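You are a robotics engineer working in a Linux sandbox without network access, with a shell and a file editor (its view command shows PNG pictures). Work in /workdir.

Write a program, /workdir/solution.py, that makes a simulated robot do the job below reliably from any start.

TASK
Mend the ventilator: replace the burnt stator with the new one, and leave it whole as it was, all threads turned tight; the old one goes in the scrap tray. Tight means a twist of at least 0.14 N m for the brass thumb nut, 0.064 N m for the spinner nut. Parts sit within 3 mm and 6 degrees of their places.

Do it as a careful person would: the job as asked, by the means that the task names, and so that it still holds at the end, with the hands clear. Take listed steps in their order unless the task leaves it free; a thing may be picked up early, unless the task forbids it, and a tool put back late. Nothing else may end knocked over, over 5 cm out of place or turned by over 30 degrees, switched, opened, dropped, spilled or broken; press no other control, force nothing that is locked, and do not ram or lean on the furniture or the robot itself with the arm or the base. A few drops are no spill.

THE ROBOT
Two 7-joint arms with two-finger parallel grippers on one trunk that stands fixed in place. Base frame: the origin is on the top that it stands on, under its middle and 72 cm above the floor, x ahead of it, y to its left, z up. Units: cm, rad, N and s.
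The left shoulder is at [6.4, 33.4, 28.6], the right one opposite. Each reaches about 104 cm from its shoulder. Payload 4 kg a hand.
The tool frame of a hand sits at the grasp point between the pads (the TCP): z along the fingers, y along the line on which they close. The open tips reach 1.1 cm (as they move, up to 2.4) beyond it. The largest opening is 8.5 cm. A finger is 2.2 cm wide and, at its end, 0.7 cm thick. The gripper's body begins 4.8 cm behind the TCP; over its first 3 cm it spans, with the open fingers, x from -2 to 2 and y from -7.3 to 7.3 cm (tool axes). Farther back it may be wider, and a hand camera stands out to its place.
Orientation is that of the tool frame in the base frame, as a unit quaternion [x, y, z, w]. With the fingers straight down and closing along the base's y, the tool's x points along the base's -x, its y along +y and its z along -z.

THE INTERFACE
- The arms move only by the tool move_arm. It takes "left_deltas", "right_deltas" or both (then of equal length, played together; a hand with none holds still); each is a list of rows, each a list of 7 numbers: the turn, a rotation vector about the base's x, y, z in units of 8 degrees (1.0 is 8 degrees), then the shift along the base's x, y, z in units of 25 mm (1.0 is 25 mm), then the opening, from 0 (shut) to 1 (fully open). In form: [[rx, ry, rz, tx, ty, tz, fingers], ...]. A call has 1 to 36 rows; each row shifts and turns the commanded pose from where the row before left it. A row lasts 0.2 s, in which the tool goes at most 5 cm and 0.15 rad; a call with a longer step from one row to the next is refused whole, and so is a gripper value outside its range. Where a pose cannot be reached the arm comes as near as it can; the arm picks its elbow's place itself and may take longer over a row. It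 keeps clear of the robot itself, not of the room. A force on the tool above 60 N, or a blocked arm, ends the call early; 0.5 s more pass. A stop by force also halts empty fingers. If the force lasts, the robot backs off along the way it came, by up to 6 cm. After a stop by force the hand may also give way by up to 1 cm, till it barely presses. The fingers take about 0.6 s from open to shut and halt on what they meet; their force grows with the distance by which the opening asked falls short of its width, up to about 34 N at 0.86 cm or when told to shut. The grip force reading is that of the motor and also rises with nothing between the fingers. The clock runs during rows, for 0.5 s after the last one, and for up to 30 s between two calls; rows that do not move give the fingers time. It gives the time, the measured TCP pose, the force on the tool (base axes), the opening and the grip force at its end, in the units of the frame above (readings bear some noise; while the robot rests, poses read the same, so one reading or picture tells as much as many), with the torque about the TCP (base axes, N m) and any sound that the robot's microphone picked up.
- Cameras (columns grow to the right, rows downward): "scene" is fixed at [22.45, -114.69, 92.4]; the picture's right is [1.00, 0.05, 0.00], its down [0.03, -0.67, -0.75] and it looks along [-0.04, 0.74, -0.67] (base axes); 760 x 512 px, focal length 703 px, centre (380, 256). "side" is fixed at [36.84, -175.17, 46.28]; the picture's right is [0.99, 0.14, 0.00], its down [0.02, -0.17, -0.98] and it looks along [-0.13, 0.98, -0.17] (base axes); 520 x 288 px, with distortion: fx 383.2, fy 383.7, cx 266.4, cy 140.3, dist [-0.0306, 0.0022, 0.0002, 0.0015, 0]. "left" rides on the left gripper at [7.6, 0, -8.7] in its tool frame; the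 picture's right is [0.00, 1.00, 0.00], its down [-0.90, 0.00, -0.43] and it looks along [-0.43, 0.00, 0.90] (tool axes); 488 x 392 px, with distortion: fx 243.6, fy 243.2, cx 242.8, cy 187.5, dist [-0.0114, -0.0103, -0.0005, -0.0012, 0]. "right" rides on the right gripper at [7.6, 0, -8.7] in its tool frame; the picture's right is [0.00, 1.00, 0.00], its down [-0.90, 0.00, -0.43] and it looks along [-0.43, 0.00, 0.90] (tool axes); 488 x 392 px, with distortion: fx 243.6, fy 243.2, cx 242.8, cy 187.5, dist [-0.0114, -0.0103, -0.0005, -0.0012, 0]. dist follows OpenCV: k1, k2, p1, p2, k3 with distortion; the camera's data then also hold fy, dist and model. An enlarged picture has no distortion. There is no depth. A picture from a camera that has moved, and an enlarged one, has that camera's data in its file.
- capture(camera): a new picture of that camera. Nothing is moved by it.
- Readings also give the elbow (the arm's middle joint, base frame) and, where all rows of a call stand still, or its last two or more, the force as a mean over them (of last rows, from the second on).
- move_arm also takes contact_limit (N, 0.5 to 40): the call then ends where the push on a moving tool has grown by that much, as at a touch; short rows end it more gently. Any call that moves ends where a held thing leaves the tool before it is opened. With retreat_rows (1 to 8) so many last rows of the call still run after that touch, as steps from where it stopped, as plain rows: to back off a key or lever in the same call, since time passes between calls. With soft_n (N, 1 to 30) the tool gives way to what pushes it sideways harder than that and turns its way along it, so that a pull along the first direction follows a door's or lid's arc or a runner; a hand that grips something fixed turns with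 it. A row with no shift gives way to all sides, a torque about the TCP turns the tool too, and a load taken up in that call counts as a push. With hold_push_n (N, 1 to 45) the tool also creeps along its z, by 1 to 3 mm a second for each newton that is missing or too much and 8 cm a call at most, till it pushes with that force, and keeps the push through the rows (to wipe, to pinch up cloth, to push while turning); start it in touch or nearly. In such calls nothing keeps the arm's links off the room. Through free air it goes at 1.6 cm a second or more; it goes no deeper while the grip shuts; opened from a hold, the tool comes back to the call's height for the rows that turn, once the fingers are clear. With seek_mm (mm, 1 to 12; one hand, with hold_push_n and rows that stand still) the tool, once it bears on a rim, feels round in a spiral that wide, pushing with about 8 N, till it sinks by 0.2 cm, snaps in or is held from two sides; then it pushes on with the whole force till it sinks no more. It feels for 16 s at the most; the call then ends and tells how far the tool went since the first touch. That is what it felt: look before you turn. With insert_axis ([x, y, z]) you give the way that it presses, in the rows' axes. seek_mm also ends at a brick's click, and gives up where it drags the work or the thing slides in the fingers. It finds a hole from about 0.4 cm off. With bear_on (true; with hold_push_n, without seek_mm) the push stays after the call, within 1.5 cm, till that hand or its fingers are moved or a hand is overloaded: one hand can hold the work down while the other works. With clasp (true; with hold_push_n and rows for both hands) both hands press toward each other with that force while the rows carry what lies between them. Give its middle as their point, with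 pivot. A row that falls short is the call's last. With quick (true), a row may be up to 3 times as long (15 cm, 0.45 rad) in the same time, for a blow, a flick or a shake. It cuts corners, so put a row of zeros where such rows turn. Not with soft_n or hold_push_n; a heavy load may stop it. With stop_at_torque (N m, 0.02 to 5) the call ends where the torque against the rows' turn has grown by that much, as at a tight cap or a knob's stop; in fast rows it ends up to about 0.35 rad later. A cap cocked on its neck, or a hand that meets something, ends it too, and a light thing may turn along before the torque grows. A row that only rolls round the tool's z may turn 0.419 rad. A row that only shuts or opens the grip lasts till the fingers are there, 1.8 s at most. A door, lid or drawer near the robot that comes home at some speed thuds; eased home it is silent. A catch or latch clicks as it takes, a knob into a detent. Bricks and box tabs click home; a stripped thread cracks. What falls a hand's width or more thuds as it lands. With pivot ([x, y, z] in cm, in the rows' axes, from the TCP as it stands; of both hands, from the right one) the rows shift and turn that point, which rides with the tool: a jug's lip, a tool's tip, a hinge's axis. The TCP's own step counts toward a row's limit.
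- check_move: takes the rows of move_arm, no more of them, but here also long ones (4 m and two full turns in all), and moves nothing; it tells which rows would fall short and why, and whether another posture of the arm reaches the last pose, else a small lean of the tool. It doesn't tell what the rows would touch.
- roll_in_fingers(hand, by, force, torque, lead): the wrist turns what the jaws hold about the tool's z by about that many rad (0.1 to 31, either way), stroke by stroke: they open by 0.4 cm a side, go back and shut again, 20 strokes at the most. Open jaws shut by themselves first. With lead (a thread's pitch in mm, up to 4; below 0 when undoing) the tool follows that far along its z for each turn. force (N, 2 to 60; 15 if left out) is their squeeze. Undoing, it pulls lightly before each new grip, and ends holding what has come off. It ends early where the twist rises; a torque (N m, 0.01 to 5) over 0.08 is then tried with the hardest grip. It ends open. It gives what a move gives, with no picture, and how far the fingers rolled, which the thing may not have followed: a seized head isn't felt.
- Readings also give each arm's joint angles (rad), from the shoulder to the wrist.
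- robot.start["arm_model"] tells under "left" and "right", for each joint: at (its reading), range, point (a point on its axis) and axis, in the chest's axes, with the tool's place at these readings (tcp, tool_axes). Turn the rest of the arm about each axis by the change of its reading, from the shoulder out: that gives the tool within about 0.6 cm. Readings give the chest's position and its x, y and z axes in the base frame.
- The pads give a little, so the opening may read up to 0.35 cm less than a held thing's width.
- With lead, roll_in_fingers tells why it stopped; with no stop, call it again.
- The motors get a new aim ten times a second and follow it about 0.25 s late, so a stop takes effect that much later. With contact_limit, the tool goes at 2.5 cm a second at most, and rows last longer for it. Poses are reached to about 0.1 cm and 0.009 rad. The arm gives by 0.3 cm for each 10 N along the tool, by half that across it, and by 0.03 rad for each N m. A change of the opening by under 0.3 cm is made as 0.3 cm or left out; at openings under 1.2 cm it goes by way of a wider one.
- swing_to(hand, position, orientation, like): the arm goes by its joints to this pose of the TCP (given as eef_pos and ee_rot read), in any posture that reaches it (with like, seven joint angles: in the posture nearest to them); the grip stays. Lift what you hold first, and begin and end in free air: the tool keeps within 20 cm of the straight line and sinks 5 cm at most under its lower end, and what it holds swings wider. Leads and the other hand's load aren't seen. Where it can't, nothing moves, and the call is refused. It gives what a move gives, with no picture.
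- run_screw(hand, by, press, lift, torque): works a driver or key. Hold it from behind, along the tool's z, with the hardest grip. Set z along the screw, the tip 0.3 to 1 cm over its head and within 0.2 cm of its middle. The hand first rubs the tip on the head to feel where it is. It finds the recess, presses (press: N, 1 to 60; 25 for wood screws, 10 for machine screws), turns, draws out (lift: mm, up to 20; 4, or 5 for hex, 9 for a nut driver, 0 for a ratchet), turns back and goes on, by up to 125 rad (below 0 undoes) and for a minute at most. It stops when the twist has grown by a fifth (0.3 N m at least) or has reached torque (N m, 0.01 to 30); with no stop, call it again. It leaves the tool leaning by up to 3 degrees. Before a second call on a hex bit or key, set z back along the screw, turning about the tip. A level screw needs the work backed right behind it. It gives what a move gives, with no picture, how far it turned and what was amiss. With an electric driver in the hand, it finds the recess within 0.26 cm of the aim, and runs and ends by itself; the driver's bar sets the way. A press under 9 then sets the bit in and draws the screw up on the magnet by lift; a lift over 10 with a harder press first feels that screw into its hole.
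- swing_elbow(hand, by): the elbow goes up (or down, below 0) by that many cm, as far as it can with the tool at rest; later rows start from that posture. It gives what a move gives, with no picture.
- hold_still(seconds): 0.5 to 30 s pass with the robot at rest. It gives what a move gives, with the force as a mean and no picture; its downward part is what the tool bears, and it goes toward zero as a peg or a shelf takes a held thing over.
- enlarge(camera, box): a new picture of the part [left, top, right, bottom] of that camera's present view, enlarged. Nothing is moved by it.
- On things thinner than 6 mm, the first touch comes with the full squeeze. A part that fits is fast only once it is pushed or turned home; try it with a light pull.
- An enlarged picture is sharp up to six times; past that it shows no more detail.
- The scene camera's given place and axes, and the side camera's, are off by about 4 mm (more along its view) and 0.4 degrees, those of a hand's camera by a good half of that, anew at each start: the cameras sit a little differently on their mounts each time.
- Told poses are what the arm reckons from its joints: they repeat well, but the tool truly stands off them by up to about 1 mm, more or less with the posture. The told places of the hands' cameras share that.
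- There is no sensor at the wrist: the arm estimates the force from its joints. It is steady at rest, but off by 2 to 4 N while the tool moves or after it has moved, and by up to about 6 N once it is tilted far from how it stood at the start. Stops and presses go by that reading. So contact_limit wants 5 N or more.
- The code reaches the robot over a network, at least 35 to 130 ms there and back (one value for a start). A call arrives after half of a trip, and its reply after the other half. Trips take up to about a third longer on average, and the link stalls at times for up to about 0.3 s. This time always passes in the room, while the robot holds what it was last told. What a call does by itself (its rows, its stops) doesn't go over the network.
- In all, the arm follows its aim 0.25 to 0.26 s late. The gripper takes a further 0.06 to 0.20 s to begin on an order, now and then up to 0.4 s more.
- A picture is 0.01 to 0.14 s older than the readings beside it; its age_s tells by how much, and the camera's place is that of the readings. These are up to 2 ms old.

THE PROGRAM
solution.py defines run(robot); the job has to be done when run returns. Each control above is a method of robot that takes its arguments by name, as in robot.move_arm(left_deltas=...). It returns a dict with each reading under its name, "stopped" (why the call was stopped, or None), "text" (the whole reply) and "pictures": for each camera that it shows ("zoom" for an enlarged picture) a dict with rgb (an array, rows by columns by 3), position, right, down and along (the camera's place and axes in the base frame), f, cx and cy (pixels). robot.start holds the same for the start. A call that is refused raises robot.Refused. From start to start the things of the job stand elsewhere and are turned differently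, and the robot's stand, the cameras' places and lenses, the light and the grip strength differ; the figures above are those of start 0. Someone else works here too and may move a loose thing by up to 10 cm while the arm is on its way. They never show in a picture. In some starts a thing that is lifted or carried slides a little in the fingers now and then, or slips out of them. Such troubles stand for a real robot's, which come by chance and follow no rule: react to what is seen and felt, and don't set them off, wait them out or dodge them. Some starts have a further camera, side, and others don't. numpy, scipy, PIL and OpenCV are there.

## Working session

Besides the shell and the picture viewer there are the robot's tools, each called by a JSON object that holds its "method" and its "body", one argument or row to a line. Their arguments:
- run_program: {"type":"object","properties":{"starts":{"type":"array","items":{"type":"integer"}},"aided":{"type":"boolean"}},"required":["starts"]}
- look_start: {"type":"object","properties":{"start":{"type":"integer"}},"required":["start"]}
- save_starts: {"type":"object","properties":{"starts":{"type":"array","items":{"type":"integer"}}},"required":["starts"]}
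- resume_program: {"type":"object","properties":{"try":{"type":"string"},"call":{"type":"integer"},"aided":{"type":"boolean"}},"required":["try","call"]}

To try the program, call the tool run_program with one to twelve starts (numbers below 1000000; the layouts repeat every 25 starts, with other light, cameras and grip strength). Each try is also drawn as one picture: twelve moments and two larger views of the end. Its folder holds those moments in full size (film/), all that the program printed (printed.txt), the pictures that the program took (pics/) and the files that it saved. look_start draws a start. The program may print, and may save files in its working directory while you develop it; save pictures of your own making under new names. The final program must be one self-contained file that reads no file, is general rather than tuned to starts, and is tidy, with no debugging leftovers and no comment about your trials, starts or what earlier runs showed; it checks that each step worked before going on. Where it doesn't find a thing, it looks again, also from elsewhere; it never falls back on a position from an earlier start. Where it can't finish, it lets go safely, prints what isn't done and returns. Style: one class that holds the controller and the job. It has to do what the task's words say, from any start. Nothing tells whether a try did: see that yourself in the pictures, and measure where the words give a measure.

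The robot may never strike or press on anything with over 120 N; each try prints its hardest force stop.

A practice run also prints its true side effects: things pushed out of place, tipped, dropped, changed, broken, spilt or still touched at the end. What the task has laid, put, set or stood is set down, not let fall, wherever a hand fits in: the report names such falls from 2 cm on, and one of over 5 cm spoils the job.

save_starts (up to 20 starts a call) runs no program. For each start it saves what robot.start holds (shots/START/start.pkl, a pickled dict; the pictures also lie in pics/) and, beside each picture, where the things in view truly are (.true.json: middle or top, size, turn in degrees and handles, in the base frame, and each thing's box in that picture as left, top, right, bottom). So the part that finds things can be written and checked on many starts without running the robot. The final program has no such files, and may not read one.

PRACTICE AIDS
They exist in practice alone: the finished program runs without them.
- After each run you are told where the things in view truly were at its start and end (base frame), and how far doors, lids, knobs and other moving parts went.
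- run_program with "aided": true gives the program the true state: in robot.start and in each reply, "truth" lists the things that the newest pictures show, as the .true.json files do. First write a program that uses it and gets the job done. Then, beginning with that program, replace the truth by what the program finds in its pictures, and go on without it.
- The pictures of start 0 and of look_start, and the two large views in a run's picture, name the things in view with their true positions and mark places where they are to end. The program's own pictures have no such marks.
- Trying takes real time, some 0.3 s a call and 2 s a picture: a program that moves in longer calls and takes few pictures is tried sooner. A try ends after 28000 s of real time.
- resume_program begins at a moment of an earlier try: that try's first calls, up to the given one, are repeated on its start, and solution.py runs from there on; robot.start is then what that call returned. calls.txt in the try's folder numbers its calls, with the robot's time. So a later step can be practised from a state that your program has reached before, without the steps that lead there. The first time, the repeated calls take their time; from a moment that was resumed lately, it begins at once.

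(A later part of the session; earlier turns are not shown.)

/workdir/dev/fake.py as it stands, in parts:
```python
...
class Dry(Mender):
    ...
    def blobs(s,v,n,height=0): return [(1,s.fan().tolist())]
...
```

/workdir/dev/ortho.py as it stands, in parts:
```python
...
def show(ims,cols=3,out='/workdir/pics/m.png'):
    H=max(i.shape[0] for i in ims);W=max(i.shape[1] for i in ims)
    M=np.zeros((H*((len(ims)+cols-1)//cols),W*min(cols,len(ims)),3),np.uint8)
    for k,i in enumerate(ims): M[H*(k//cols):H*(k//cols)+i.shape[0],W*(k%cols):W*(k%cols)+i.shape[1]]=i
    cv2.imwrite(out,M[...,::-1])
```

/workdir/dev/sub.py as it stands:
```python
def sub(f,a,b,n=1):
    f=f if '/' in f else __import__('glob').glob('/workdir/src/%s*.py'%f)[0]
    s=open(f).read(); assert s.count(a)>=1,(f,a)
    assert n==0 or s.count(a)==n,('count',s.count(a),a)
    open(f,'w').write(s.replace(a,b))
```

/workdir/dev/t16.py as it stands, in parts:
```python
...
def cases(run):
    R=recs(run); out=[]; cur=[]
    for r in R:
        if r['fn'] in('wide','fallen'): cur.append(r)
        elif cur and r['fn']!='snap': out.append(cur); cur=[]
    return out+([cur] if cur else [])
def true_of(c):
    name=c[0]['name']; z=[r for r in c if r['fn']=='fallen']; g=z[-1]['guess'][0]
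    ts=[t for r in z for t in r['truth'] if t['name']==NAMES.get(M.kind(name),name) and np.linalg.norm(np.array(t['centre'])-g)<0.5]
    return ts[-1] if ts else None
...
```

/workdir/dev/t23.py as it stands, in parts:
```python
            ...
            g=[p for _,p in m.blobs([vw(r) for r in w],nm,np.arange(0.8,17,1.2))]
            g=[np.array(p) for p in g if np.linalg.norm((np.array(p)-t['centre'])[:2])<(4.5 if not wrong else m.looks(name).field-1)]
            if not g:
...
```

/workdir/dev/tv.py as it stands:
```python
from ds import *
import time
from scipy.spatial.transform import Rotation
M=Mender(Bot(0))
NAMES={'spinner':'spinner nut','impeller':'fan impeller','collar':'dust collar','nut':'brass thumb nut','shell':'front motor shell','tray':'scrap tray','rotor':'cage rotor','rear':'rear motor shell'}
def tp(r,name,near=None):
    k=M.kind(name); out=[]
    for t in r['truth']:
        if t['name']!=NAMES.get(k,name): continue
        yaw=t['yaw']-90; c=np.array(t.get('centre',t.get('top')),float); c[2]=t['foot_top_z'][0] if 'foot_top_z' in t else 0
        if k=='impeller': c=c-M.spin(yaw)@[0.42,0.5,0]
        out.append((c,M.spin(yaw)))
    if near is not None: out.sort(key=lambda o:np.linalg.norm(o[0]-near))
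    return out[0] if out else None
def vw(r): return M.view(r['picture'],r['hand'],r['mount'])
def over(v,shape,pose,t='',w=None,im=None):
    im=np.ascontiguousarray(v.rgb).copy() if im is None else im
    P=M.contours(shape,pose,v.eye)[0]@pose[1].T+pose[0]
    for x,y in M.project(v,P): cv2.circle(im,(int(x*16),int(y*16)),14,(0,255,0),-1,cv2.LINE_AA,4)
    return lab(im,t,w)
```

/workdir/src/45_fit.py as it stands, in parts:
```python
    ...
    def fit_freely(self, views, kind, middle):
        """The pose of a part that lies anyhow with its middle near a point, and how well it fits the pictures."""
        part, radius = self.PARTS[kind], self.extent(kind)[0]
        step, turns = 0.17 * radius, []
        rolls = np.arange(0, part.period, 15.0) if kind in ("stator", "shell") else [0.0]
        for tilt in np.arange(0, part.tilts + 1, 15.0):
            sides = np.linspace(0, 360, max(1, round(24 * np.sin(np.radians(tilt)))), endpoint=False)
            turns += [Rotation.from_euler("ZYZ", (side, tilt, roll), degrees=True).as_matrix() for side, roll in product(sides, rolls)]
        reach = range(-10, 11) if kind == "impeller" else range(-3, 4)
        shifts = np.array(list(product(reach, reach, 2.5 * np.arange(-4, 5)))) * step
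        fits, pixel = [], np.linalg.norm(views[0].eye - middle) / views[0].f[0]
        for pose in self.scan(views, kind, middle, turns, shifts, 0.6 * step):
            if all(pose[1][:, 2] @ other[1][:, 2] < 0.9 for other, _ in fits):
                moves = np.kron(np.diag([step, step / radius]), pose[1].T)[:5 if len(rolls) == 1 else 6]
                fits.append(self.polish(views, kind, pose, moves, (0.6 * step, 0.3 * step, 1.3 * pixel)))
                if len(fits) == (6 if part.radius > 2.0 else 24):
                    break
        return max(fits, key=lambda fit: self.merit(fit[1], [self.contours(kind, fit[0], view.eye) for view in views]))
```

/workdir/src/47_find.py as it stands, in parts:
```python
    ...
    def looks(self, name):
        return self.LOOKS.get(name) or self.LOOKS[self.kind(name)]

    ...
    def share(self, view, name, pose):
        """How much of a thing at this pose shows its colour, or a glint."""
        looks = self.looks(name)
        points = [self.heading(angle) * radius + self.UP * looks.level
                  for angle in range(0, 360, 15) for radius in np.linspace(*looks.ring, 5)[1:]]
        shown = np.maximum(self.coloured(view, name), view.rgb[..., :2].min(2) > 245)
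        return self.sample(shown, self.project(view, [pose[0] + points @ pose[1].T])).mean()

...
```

```bash
cd /workdir/dev; cat > t24.py <<'EOF'
from t16 import *
ims=[]
for run,i in(('35',32),('37',64),('49',53)):
    for c in cases('024_start'+run):
        z=[r for r in c if r['fn']=='fallen'][-3:]; w=[r for r in c if r['fn']=='wide'][-3:]
        if z[-1]['i']!=i: continue
        t=true_of(c); name=c[0]['name']; M.arm[z[0]['hand']].tint=z[0]['tint']
        ims+=[lab(r['picture']['rgb'],'%s %d'%(run,r['i']),260) for r in w+z]
        print(run,[round(float(M.share(vw(r),name,(np.array(t['centre'])-M.looks(name).level*M.UP,np.eye(3)))),2) for r in z],[(round(float(a),2),np.round(p,1).tolist()) for a,p in M.blobs([vw(r) for r in w],name,np.arange(0.8,17,1.2))[:3]],t['centre'])
show(ims,6)
EOF
python3 t24.py
```

```text
35 [0.0, 1.0, 0.0] [(0.5, [8.9, -34.8, 0.8]), (0.39, [34.2, -27.9, 0.8]), (0.39, [14.9, -31.2, 14.0])] [15.5, -25.9, 1.2]
37 [0.95, 0.0, 0.0] [(0.81, [16.2, -21.8, 9.2]), (0.32, [-5.0, -5.1, 0.8])] [-4.8, -4.9, 1.0]
49 [0.48, 0.35, 0.46] [(0.52, [16.4, 26.0, 8.0])] [20.1, 22.6, 11.3]
```

View /workdir/pics/m.png

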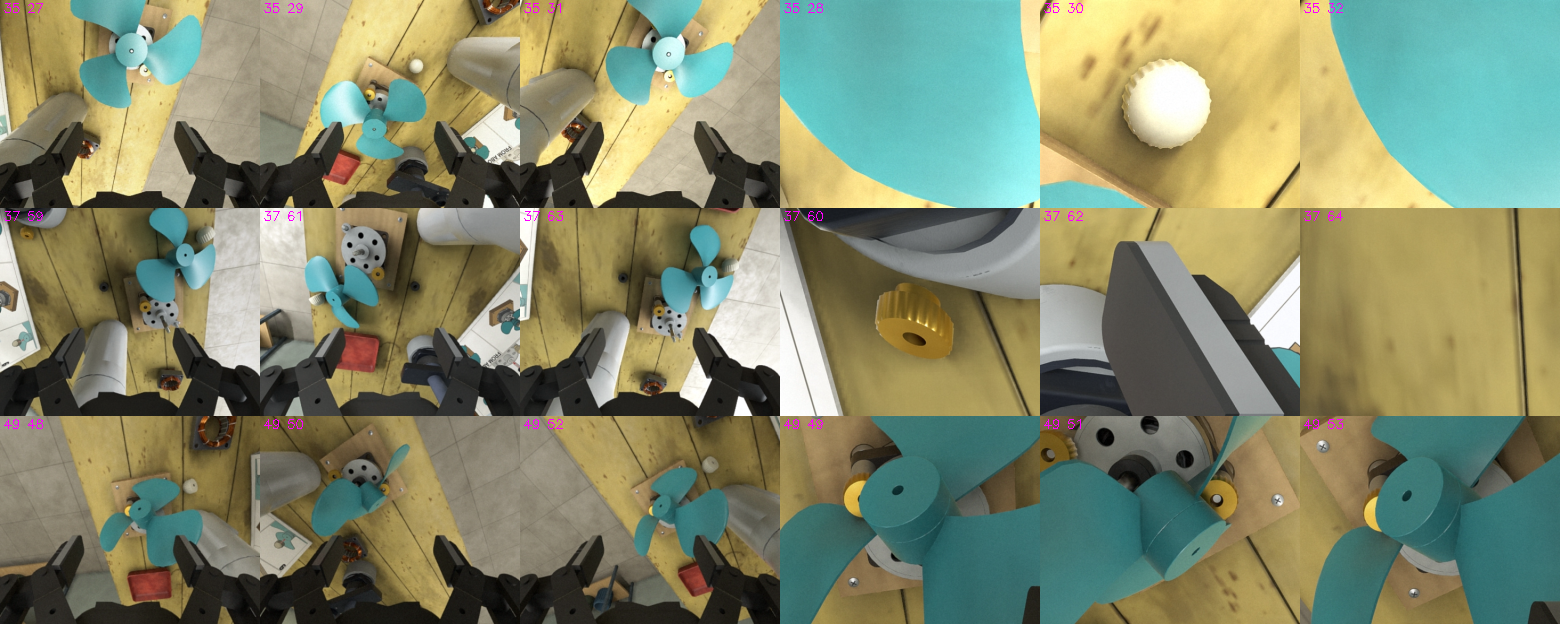

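```bash
cd /workdir/dev; python3 - <<'EOF'
from sub import sub
sub('45','range(-10, 11) if','range(-15, 16) if')
sub('45','2.5 * np.arange(-4, 5)','2.5 * np.arange(-5, 6)')
sub('/workdir/dev/t23.py','(4.5 if not wrong','(5.5 if not wrong')
EOF
(OMP_NUM_THREADS=1 timeout 570 sh -c "python3 t23.py 49; python3 t23.py -w 35 37" > /tmp/a.txt 2>&1 & OMP_NUM_THREADS=1 timeout 570 python3 t23.py -w 36 49 > /tmp/b.txt 2>&1; wait); cat /tmp/a.txt /tmp/b.txt | sed 's/array//g' | cut -c1-230
```

```text
49 29 spinner as spinner true [19.2, 24.9, 15.2] 0 blob [-0.1 -0.1  0. ] True  free t2 a0.46 n3 upright a0.46 z14.16 (([ 0.03,  0.01, -0.01]), 0, 'built') 6s
49 37 spinner as spinner true [8.3, 21.6, 1.4] 132 blob [-0.2 -0.2  0.6] True  free t130 a0.55 n3 (([ 0.08,  0.02, -0.02]), 130, 'lost') 5s
49 45 impeller as impeller true [19.2, 25.6, 12.1] 0 blob [-0.  -0.7 -1.7] True  free t0 a0.59 n3 upright a0.59 z10.42 (([ 0.05, -0.61,  0.  ]), 0, 'built') 24s
49 53 impeller as impeller true [20.1, 22.6, 11.3] 67 blob [-3.7  3.4 -3.3] True  free t67 a0.52 n3 (([-0.17, -0.29, -0.54]), 67, 'lost') 23s
49 63 collar as collar true [19.8, 22.6, 8.1] 0 blob [ 0.   0.2 -0.1] True  free t1 a0.64 n3 upright a0.62 z7.42 (([ 0.06, -0.05,  0.02]), 0, 'lost') 4s
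35 40 impeller as spinner true [19.3, -14.3, 12.1] 0 blob [  2.5   0.5 -11.3] True  free t13 a0.28 n2 upright a0.26 z4.55 (([ 2.16,  1.44, -7.57]), 13, 'lost') 4s
37 64 first nut as spinner true [-4.8, -4.9, 1.0] 54 blob [ 0.6 -1.4  7. ] False  free t90 a0.20 n2 False 4s
37 72 second nut as collar true [21.1, -49.0, 1.1] 90 blob [-1.3 -1.   2.1] True  free t40 a0.49 n2 (([-0.66, -0.94,  2.85]), 40, 'lost') 3s
37 79 shell as spinner true [19.3, -25.0, 7.0] 0 blob [ 2.5 -2.6 -0.2] False  free t169 a0.21 n3 False 5s
37 79 shell as collar true [19.3, -25.0, 7.0] 0 blob [-2.5  2.5 -6.2] False  free t98 a0.36 n2 False 3s
37 86 shell as spinner true [19.3, -25.0, 7.0] 0 blob [ 2.5 -2.5 -0.2] False  free t8 a0.19 n3 False 5s
37 86 shell as collar true [19.3, -25.0, 7.0] 0 blob [-2.8  2.4 -6.2] False  free t98 a0.29 n2 False 3s
37 113 burnt stator as spinner true [19.2, -25.0, 4.3] 0 blob [ 0.1 -0.   0.1] True  free t10 a0.35 n3 upright a0.31 z4.41 (([0.27, 0.51, 1.03]), 10, 'lost') 5s
37 113 burnt stator as collar true [19.2, -25.0, 4.3] 0 blob [2.5 1.8 1.3] False  free t93 a0.32 n3 False 4s
37 122 burnt stator as spinner true [19.2, -24.9, 4.3] 0 blob [ 0.1 -0.2  0.1] True  free t16 a0.34 n3 upright a0.33 z4.25 (([0.36, 0.27, 1.1 ]), 0, 'lost') 5s
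37 122 burnt stator as collar true [19.2, -24.9, 4.3] 0 blob [2.5 1.9 1.3] False  free t89 a0.33 n3 False 4s
37 131 burnt stator as spinner true [19.3, -25.0, 4.3] 0 blob [-0.   0.1  1.3] True  free t8 a0.35 n3 upright a0.32 z4.36 (([0.33, 0.4 , 1.06]), 8, 'lost') 5s
37 131 burnt stator as collar true [19.3, -25.0, 4.3] 0 blob [-2.3 -2.3  0.1] False  free t83 a0.35 n3 False 4s
36 41 impeller as spinner true [19.2, -14.3, 12.1] 0 blob [  1.8   0.5 -11.3] False  False 1s
36 41 impeller as first nut true [19.2, -14.3, 12.1] 0 blob [  2.5  -2.2 -10.1] False  False 1s
49 45 impeller as collar true [19.2, 25.6, 12.1] 0 blob [-3.1  0.3 -6.5] False  free t87 a0.35 n2 False 3s
49 53 impeller as collar true [20.1, 22.6, 11.3] 67 blob [  1.1   0.7 -10.5] False  free t83 a0.35 n2 False 3s
49 53 impeller as first nut true [20.1, 22.6, 11.3] 67 blob [ 2.4 -0.7 -3.3] True  free t2 a0.40 n2 upright a0.38 z7.37 (([ 2.09, -0.62, -3.  ]), 0, 'built') 4s
```

```bash
cd /workdir && wc -l src/*.py && cat src/10_head.py src/20_arm.py
```

```text
   125 src/10_head.py
   244 src/20_arm.py
   227 src/30_move.py
   118 src/40_see.py
   142 src/45_fit.py
   133 src/47_find.py
   151 src/50_survey.py
   263 src/60_handle.py
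   128 src/65_fallen.py
   272 src/70_job.py
  1803 total
"""Mend the ventilator: swap its burnt stator for the new one and build it up again.

Lengths are in cm and angles in degrees, unless a name or a comment says otherwise.
A pose is a place and a rotation matrix; a part's place is the middle of its underside.
"""
from collections import Counter
from contextlib import suppress
from functools import cache
from itertools import combinations, product
from types import SimpleNamespace

import cv2
import numpy as np
from scipy import ndimage
from scipy.optimize import least_squares, minimize
from scipy.sparse.csgraph import dijkstra
from scipy.spatial.transform import Rotation


class Mender:
    """The controller and the job."""

    HANDS = ("left", "right")
    UP = np.array([0.0, 0.0, 1.0])
    FULL_GAP = 8.5
    # The mast between the arms, as spheres: x, y, z, radius.
    MAST = np.array([(0, 0, 2.5, 5.2)]
                    + [(x, y, 9.8, 1.9) for x in (-8, -5, -2, 1, 4, 6.5) for y in (-1.7, 1.7)]
                    + [(-0.27 * (z - 10), 0, z, 2.3) for z in range(12, 80, 3)])
    BENCH_LOW, BENCH_HIGH, CELL = np.array([-30.0, -85.0]), np.array([45.0, 85.0]), 0.5

    # The ventilator. seat: height of a part's underside when it is built in; width: between the
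    # fingers; hold and floor: the height at which they take it and the lowest that they may reach;
    # period: the turn after which it looks the same; leans: how the hand may lean at the motor;
    # tilts: the greatest tilt that is looked for after a fall.
    PARTS = {kind: SimpleNamespace(**dict(zip(
        ("seat", "height", "radius", "width", "hold", "floor", "period", "leans", "tilts"), row))) for kind, row in {
        "spinner": (13.8, 2.3, 1.6, 3.2, 0.9, 0.25, 30, (0,), 180),
        "impeller": (10.4, 3.4, 9.4, 3.96, 3.1, 2.43, 360, (0, -18, 18), 90),
        "collar": (8.8, 1.4, 1.05, 2.12, 0.9, 0.22, 30, (0,), 90),
        "nut": (7.4, 1.8, 1.1, 2.2, 1.3, 0.69, 30, (0, 6, -6), 180),
        "shell": (5.2, 3.6, 4.9, 2.12, 3.1, 2.42, 180, (0,), 180),
        "stator": (2.15, 4.3, 4.9, 7.4, 2.0, 1.35, 90, (-60, -47), 90)}.items()}
    STACK = ("shell", "second nut", "first nut", "collar", "impeller", "spinner")
    # Holds on a part that lies anyhow: height on its axis, width, the bearings along which the fingers
    # may close (none: along the axis) and how far they may point off the axis.
    HOLDS = {"spinner": [(0.65, 3.2, range(0, 180, 3), 180), (1.1, 2.3, (), 180)],
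             "impeller": [(2.9, 3.96, range(0, 180, 3), 20)],
             "collar": [(0.7, 2.12, range(0, 180, 3), 180), (0.7, 1.4, (), 180)],
             "nut": [(1.25, 2.2, range(0, 180, 3), 180), (0.9, 1.8, (), 180)],
             "shell": [(2.9, 2.12, range(0, 180, 3), 20), (1.1, 7.36, range(-6, 99, 3), 180)],
             "stator": [(2.2, 7.4, (0, 90), 180)]}
    # Threads: turns from first catch to tight, rise per turn, the hand's sweep, twist to tighten in N m.
    THREADS = {"spinner": SimpleNamespace(turns=3.0, pitch=0.08, sweep=120.0, twist=0.11),
               "nut": SimpleNamespace(turns=6.0, pitch=0.1, sweep=96.0, twist=0.24)}
    STUDS = {"first nut": np.array([2.93, -2.93, 0.0]), "second nut": np.array([-2.93, 2.93, 0.0])}
    BASE_TOP, STUD_TOP, SHAFT_TOP, CLEAR, TRAY_FLOOR = 2.3, 8.8, 13.8, 15.2, 0.4
    BLADE_GAP, KEY_PLAY = 42.0, 19.0
    # Edges to be seen, as upright prisms: x, y, radius, bottom, top and, if not round, the half
    # lengths of the straight sides. One without height is a hole's mouth or a flat disc; it faces
    # up, or down where its bottom is None.
    SHAPES = {
        "spinner": [(0, 0, 1.55, -0.05, 1.33), (0, 0, 0.3, None, 0.0)],
        "impeller": [(0, 0, 2.0, 1.9, 3.4), (0, 0, 0.28, 3.4, 3.4)],
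        "collar": [(0, 0, 1.05, 0.0, 1.4), (0, 0, 0.53, 1.4, 1.4), (0, 0, 0.53, None, 0.0)],
        "nut": [(0, 0, 1.03, 0.7, 1.8), (0, 0, 0.6, 0.0, 0.7), (0, 0, 0.33, 1.8, 1.8), (0, 0, 0.33, None, 0.0)],
        "shell": [(0, 0, 3.68, 0.0, 2.22), (0, 0, 1.08, 2.2, 3.6)]
                 + [(x, -x, radius, *face) for x in (-2.95, 2.95) for radius in (0.73, 0.35) for face in ((2.2, 2.2), (None, 2.0))]
                 + [(2.4 * np.cos(angle), 2.4 * np.sin(angle), 0.44, 2.2, 2.2) for angle in np.radians(range(45, 405, 60))],
        "stator": [(0, 0, 0.64, 1.3, 3.11, 3.03, 3.03)] + [(x, y, 0.37, 3.11, 3.11) for x in (-2.93, 2.93) for y in (-2.93, 2.93)],
        "tray": [(0, 0, 1.2, 2.53, 2.53, 5.76, 5.76)],
        "base": [(0, 0, 0.05, 0.0, 2.3, 6.45, 7.47), (0, 0, 1.57, 13.8, 15.1), (0, 0, 2.0, 13.8, 13.8)]
                + [(x, y, 0.4, 2.35, 2.35) for x in (-5.32, 5.32) for y in (-6.33, 6.33)],
        "studs": [(x, -x, *rod) for x in (-2.95, 2.95) for rod in ((0.29, 5.3, 8.68), (0.2, 8.8, 8.8))]
                 + [(0, 0, 1.95, 5.55, 5.55), (0, 0, 0.7, 6.0, 6.0)],
        "stud": [(0, 0, 0.29, 7.4, 8.7), (0, 0, 0.2, 8.8, 8.8), (0, 0, 0.74, 7.4, 7.4)],
        "shaft": [(0, 0, 0.4, 10.2, 12.4), (0, 0, 0.24, 12.4, 13.67), (0, 0, 0.15, 13.8, 13.8)]}
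    DOME = (0.61, 1.76)  # the spinner's cap: height of its sphere's middle, and radius
    # tint and leeway: colour, as the difference from the bench's; shade: dark or bright; ring and level: where
    # on the thing that colour shows; beyond: the radius from which it no longer does; field: the radius
    # of a close look; sure: the least agreement with its edges that counts as seeing it.
    LOOKS = {kind: SimpleNamespace(**dict(zip(
        ("tint", "leeway", "shade", "ring", "level", "beyond", "field", "sure"), row))) for kind, row in {
        "spinner": ((-0.09, -0.39), (0.09, 0.14), 1, (0.0, 1.4), 1.3, 2.3, 3.2, 0.26),
        "impeller": ((-0.85, -0.53), (0.55, 0.3), 0, (0.0, 8.0), 1.3, 11.0, 4.4, 0.38),
        "collar": ((-0.11, -0.47), (0.12, 0.19), -1, (0.5, 1.0), 1.2, 1.7, 2.7, 0.4),
        "nut": ((0.06, 0.48), (0.19, 0.35), 0, (0.3, 1.0), 1.6, 1.7, 2.7, 0.36),
        "shell": ((-0.12, -0.48), (0.09, 0.14), 1, (0.0, 3.5), 2.0, 5.2, 6.4, 0.38),
        "burnt stator": ((-0.03, -0.42), (0.15, 0.19), -1, (2.4, 3.6), 3.2, 5.6, 6.4, 0.34),
        "new stator": ((0.62, 0.35), (0.4, 0.5), 0, (2.3, 3.1), 3.9, 4.0, 6.4, 0.34),
        "tray": ((0.7, -0.5), (0.4, 0.3), 0, (0.0, 7.0), 1.6, 10.5, 12.0, 0.25)}.items()}

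    class Slipped(Exception):
        """The part has left the fingers."""

    class Blocked(Exception):
        """The arm cannot get to a pose."""

    def __init__(self, robot):
        self.robot = robot
        self.now = robot.start
        chest = np.array(self.now["chest position"], float)
        self.arm = {}
        for hand, side in zip(self.HANDS, (1, -1)):
            model = robot.start["arm_model"][hand]
            axes = np.array(model["axis"], float)
            self.arm[hand] = SimpleNamespace(
                at=np.array(model["at"]), range=np.array(model["range"]),
                points=np.array(model["point"]) + chest,
                axes=axes / np.linalg.norm(axes, axis=1, keepdims=True),
                tcp=np.array(model["tcp"]) + chest,
                tool=Rotation.from_matrix(np.array(model["tool_axes"]).T).as_matrix(),
                side=side, home=(np.array([38.0, 55.0 * side, 32.0]), self.tool(34 * side)),
                aim=self.pose(hand), gap=self.now[hand + "_finger_gap"], mount=np.zeros(6), held=None, barred=[], trail=[],
                tint=np.array([0.14, 0.56]))
        for hand, arm in self.arm.items():
            arm.resting = self.spheres(hand, self.postures(hand, arm.home[0][None], arm.home[1][None])[0])
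        self.cells = self.grid(self.BENCH_LOW, self.BENCH_HIGH, self.CELL)
        self.bare = np.zeros(self.cells.shape[:2], bool)
        self.columns, self.bounds, self.front = np.zeros((0, 4)), np.array([-68.0, 68.0]), self.BENCH_HIGH[0]
        self.things, self.seats, self.blades_at_first = {}, {}, 0.0
        # Parts on their seats, nuts that may hold on their threads, nuts tightened, parts not known to stand well.
        self.built, self.fast, self.tight, self.lost, self.scrapped = set(), set(), set(), [], False
        self.worker, self.helper = self.HANDS

    # ------------------------------------------------------------------ geometry

    @staticmethod
    def spin(angle):
        """Rotation about the vertical; an array of angles gives an array of them."""
        return Rotation.from_rotvec(np.multiply.outer(angle, [0.0, 0.0, 1.0]), degrees=True).as_matrix()

    @staticmethod
    def heading(angle):
        return np.array([np.cos(np.radians(angle)), np.sin(np.radians(angle)), 0.0])

    @staticmethod
    def bearing(vector):
        return float(np.degrees(np.arctan2(vector[1], vector[0])))

    @staticmethod
    def wrap(angle, period=360.0):
        return (angle + period / 2) % period - period / 2

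    @classmethod
    def yaw(cls, pose):
        return cls.bearing(pose[1][:, 1]) - 90.0

    @staticmethod
    def compose(outer, inner):
        return outer[0] + outer[1] @ inner[0], outer[1] @ inner[1]

    @staticmethod
    def invert(pose):
        return -pose[1].T @ pose[0], pose[1].T

    @classmethod
    def tool(cls, yaw, lean=0.0):
        """Fingers down, camera toward yaw; the hand leans toward (+) or away from (-) the camera."""
        tip = Rotation.from_euler("y", lean, degrees=True).as_matrix()
        return cls.spin(yaw) @ tip @ np.diag([1.0, -1.0, -1.0])

    @staticmethod
    def tip(gap):
        """How far the finger tips reach beyond the TCP at this opening."""
        return float(np.sqrt(5.715 ** 2 - (gap / 2 - 0.49) ** 2) - 3.25)

    @staticmethod
    def kind(name):
        return name.split()[-1]

    def part(self, name):
        return self.PARTS[self.kind(name)]

    def middle(self, name, pose):
        return pose[0] + pose[1][:, 2] * self.part(name).height / 2

    def depth(self, name, tilt):
        """How far a tilted part reaches below its middle, at the most."""
        part = self.part(name)
        return abs(np.cos(np.radians(tilt))) * part.height / 2 + abs(np.sin(np.radians(tilt))) * part.radius

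    @staticmethod
    def tilt(pose):
        return float(np.degrees(np.arccos(np.clip(pose[1][2, 2], -1, 1))))

    def bulk(self, name, pose):
        """A part at a pose as spheres: their centres and their radii."""
        part = self.part(name)
        ring = [self.heading(angle) * (part.radius - part.height / 2) for angle in range(0, 360, 24)]
        return self.middle(name, pose) + (ring + [np.zeros(3)]) @ pose[1].T, np.full(len(ring) + 1, part.height / 2)

    # ------------------------------------------------------------------ arm model

    def pose(self, hand):
        return (np.array(self.now[hand + "_eef_pos"], float),
                Rotation.from_quat(self.now[hand + "_ee_rot"]).as_matrix())

    def joints(self, hand):
        return np.array(self.now[hand + "_joint angles"], float)

    def hand_yaw(self, hand):
        return self.yaw(self.arm[hand].aim) + 180.0

    def other(self, hand):
        return self.HANDS[1 - self.HANDS.index(hand)]

    def chain(self, hand, q):
        """Tool poses, joint points and joint axes for a batch of postures."""
        arm = self.arm[hand]
        turn, shift = np.tile(np.eye(3), (len(q), 1, 1)), np.zeros((len(q), 3))
        points, axes = [], []
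        for point, axis, angle in zip(arm.points, arm.axes, (q - arm.at).T):
            points.append(turn @ point + shift)
            axes.append(turn @ axis)
            step = Rotation.from_rotvec(axes[-1] * angle[:, None]).as_matrix()
            turn = step @ turn
            shift = np.einsum("nij,nj->ni", step, shift - points[-1]) + points[-1]
        return turn @ arm.tcp + shift, turn @ arm.tool, np.stack(points, 1), np.stack(axes, 1)

    def solve(self, hand, places, turns, seeds, rounds=25):
        """Postures for a batch of tool poses, and which of the poses they reach."""
        low, high = self.arm[hand].range.T + np.array([[0.05], [-0.05]])
        q = np.array(seeds, float)
        for _ in range(rounds):
            place, turn, points, axes = self.chain(hand, q)
            twist = Rotation.from_matrix(turns @ turn.transpose(0, 2, 1)).as_rotvec()
            error = np.hstack([places - place, 30 * twist])
            reached = np.linalg.norm(error, axis=1) < 0.1
            if reached.all():
                break
            jacobian = np.concatenate([np.cross(axes, place[:, None] - points), 30 * axes], 2)
            for _ in range(2):
                square = jacobian.transpose(0, 2, 1) @ jacobian + 4 * np.eye(6)
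                step = (jacobian @ np.linalg.solve(square, error[..., None]))[..., 0]
                jacobian[((q <= low) & (step < 0)) | ((q >= high) & (step > 0))] = 0.0
            step *= 0.4 / np.maximum(0.4, np.abs(step).max(1, keepdims=True))
            q = np.clip(q + step, low, high)
        return q, reached

    def spare(self, hand, q):
        """How far the joints are from their ends, in rad; the elbow's swivel can make up for the last one."""
        low, high = self.arm[hand].range.T
        return np.minimum(np.minimum(q - low, high - q)[:, :6].min(1), 1.2 - np.abs(np.sin(q[:, 1]) * q[:, 2]))

    def wrists(self, hand, places, turns):
        """The wrist's middle, seen from the shoulder, for a batch of tool poses."""
        arm = self.arm[hand]
        return places - np.linalg.norm(arm.tcp - arm.points[5]) * turns[:, :, 2] - arm.points[1]

    def postures(self, hand, places, turns):
        """Elbow-up postures for a batch of tool poses, found from a straight, unturned arm."""
        wrists = self.wrists(hand, places, turns)
        seeds = np.tile([0.0, 0.45, 0.0, 1.7, 0.0, 1.0, 0.0], (len(places), 1))
        seeds[:, 0] = np.arctan2(wrists[:, 1], wrists[:, 0]) * np.sign(self.arm[hand].axes[0, 2])
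        _, turn, _, axes = self.chain(hand, seeds)
        swivel = Rotation.from_matrix(turns @ turn.transpose(0, 2, 1)).as_quat(canonical=True)
        seeds[:, 6] = np.clip(2 * np.arctan2((swivel[:, :3] * axes[:, 6]).sum(1), swivel[:, 3]), -3, 3)
        q, reached = self.solve(hand, places, turns, seeds)
        wound = np.flatnonzero(np.abs(q[:, 6]) > 2.99)
        if len(wound):
            seeds = q[wound] * [1, 1, 1, 1, 1, 1, -1]
            other, found = self.solve(hand, places[wound], turns[wound], seeds)
            better = found & (~reached[wound] | (np.abs(other[:, 2]) < np.abs(q[wound, 2])))
            q[wound[better]], reached[wound[better]] = other[better], True
        return q, reached

    def body(self, hand, q, gap):
        """Spheres round the hand and round the links, for a batch of postures."""
        half, tip = gap / 2, self.tip(gap)
        side = [(0, half + 0.4, tip - 1.1, 1.1), (0, half + 0.7, tip - 2.9, 1.3),
                (0, half + 1.5, tip - 4.9, 1.9), (0, 3.7 + 0.42 * half, tip - 7.4, 1.7),
                (0, 5.0 + 0.22 * half, -9.0, 1.7), (6.0, 2.6, -15.6, 2.6)]
        balls = np.array(side + [(x, -y, z, r) for x, y, z, r in side]
                         + [(0, 0, -7.4, 2.8), (0, 0, -11, 4.0), (8.3, 0, -10.1, 2.1), (-4.3, 0, -11, 1.9),
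                            (0, 0, -15, 4.2), (0, 0, -19, 4.4), (0, 0, -23, 4.4), (0, 0, -27, 4.8)])
        place, turn, points, _ = self.chain(hand, q)
        centres = place[:, None] + balls[:, :3] @ turn.transpose(0, 2, 1)
        along = np.linspace(0, 1, 7)[None, :, None]
        links = np.concatenate([points[:, a, None] * (1 - along) + points[:, b, None] * along
                                for a, b in ((1, 3), (3, 5))], 1)
        return (centres, balls[:, 3]), (links, np.repeat([6.0, 5.0], 7))

    def spheres(self, hand, q=None, gap=FULL_GAP):
        """The arm in these postures, or as it stands now, as spheres: x, y, z, radius."""
        if q is None:
            q, gap = self.joints(hand)[None], self.now[hand + "_finger_gap"]
        return np.vstack([np.c_[centres.reshape(-1, 3), np.tile(radii, len(q))]
                          for centres, radii in self.body(hand, q, gap)])

    def load(self, hand, q):
        """Spheres round the held part, for a batch of postures."""
        held = self.arm[hand].held
        centres, radii = self.bulk(held.name, held.pose)
        place, turn = self.chain(hand, q)[:2]
        return place[:, None] + centres @ turn.transpose(0, 2, 1), radii

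    @staticmethod
    def apart(centres, radii, balls):
        distance = np.linalg.norm(centres[:, :, None] - balls[:, :3], axis=3)
        return (distance - radii[:, None] - balls[:, 3]).min((1, 2))

    @staticmethod
    def above(centres, radii, columns):
        """Least distance from spheres to upright columns (x, y, radius, top)."""
        out = np.linalg.norm(centres[:, :, None, :2] - columns[:, :2], axis=3) - columns[:, 2]
        over = centres[:, :, None, 2] - columns[:, 3]
        distance = np.hypot(np.maximum(out, 0), np.maximum(over, 0)) + np.minimum(np.maximum(out, over), 0)
        return (distance - radii[:, None]).min((1, 2))

    def outline(self, name):
        """A known thing as upright columns: x, y, radius, top."""
        kind, (place, turn) = self.kind(name), self.things[name]
        if turn[2, 2] < 0.999:
            centres, radii = self.bulk(name, (place, turn))
            return np.c_[centres[:, :2], radii, centres[:, 2] + radii]
        if kind == "base":
            shape = [(x, y, 2.2, self.BASE_TOP) for x in (-4.6, -1.5, 1.5, 4.6) for y in (-5.6, -2.8, 0, 2.8, 5.6)]
        elif kind == "rotor":
            shape = [(0, 0, 3.7, 6.0), (0, 0, 0.5, self.SHAFT_TOP)]
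            shape += [(*stud[:2], 0.5, self.STUD_TOP) for stud in self.STUDS.values()]
        elif kind == "tray":
            shape = [(*(self.spin(side) @ [6.6, along, 0])[:2], 0.7, 2.5)
                     for side in (0, 90, 180, 270) for along in np.arange(-6.4, 6.5, 1.6)] + [(0, 0, 6.5, -2.0)]
        elif kind == "stator":
            shape = [(0, 0, 3.7, 4.3)] + [(x, y, 1.3, 3.2) for x in (-2.5, 2.5) for y in (-2.5, 2.5)]
        else:
            part = self.part(name)
            shape = [(0, 0, part.radius, min(part.height, 2.3)), (0, 0, part.width / 2, part.height)]
        shape = np.array(shape, float)
        return np.c_[place[:2] + shape[:, :2] @ turn[:2, :2].T, shape[:, 2], place[2] + shape[:, 3]]

    def obstacles(self, skip=()):
        """Columns for the arms' feet, for known things and for whatever else stands on the bench."""
        feet = [(*arm.points[0, :2], 4.8, 30.0) for arm in self.arm.values()]
        return np.vstack([feet, self.columns] + [self.outline(name) for name in self.things if name not in skip])

    def clearance(self, hand, q, gap, skip=(), rival=None):
        """Free room round the arm and its load for a batch of postures."""
        robot = np.vstack([self.MAST + [0, 0, 0, 0.7], self.spheres(self.other(hand)) if rival is None else rival])
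        columns, room = self.obstacles(skip), []
        for batch in np.array_split(q, 1 + len(q) // 30):
            (centres, radii), (links, thick) = self.body(hand, batch, gap)
            own = np.linalg.norm(centres[:, :, None] - links[:, None, :3], axis=3) - radii[:, None] - thick[0]
            gaps = [self.above(centres, radii, columns), self.apart(centres, radii, robot),
                    self.apart(links, thick, robot), own.min((1, 2)) - 0.5,
                    (centres[:, :, 2] - radii).min(1) + 1.5, links[:, :, 0].min(1) + 12.0,
                    (np.ptp(self.bounds) / 2 - np.abs(centres[:, :, 1] - self.bounds.mean()) - radii).min(1)]
            if self.arm[hand].held:
                gaps += [self.above(*self.load(hand, batch), columns), self.apart(*self.load(hand, batch), robot)]
            room.append(np.min(gaps, axis=0))
        return np.concatenate(room)

    def ease(self, hand, places, turns, gap, skip=(), rival=None, margin=0.3):
        """How well the arm can take each of these poses: 0 at best, minus infinity where it cannot."""
        ease = np.full(len(places), -np.inf)
        span = np.linalg.norm(self.wrists(hand, places, turns), axis=1)
        usable = (span > 26.0) & (span < 71.5)
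        for place, turn in self.arm[hand].barred:
            usable &= (np.linalg.norm(places - place, axis=1) > 3.0) | (np.abs(turns - turn).max((1, 2)) > 0.2)
        index = np.flatnonzero(usable)
        if len(index):
            q, reached = self.postures(hand, places[index], turns[index])
            spare = self.spare(hand, q)
            room = self.clearance(hand, q, gap, skip, self.arm[self.other(hand)].resting if rival is None else rival)
            cost = (3.0 - np.minimum(room, 3.0)) + 3 * np.maximum(0.6 - spare, 0) + 0.15 * np.abs(q[:, 6])
            ease[index] = np.where(reached & (room > margin) & (spare > 0.12), -cost, -np.inf)
        return ease
```

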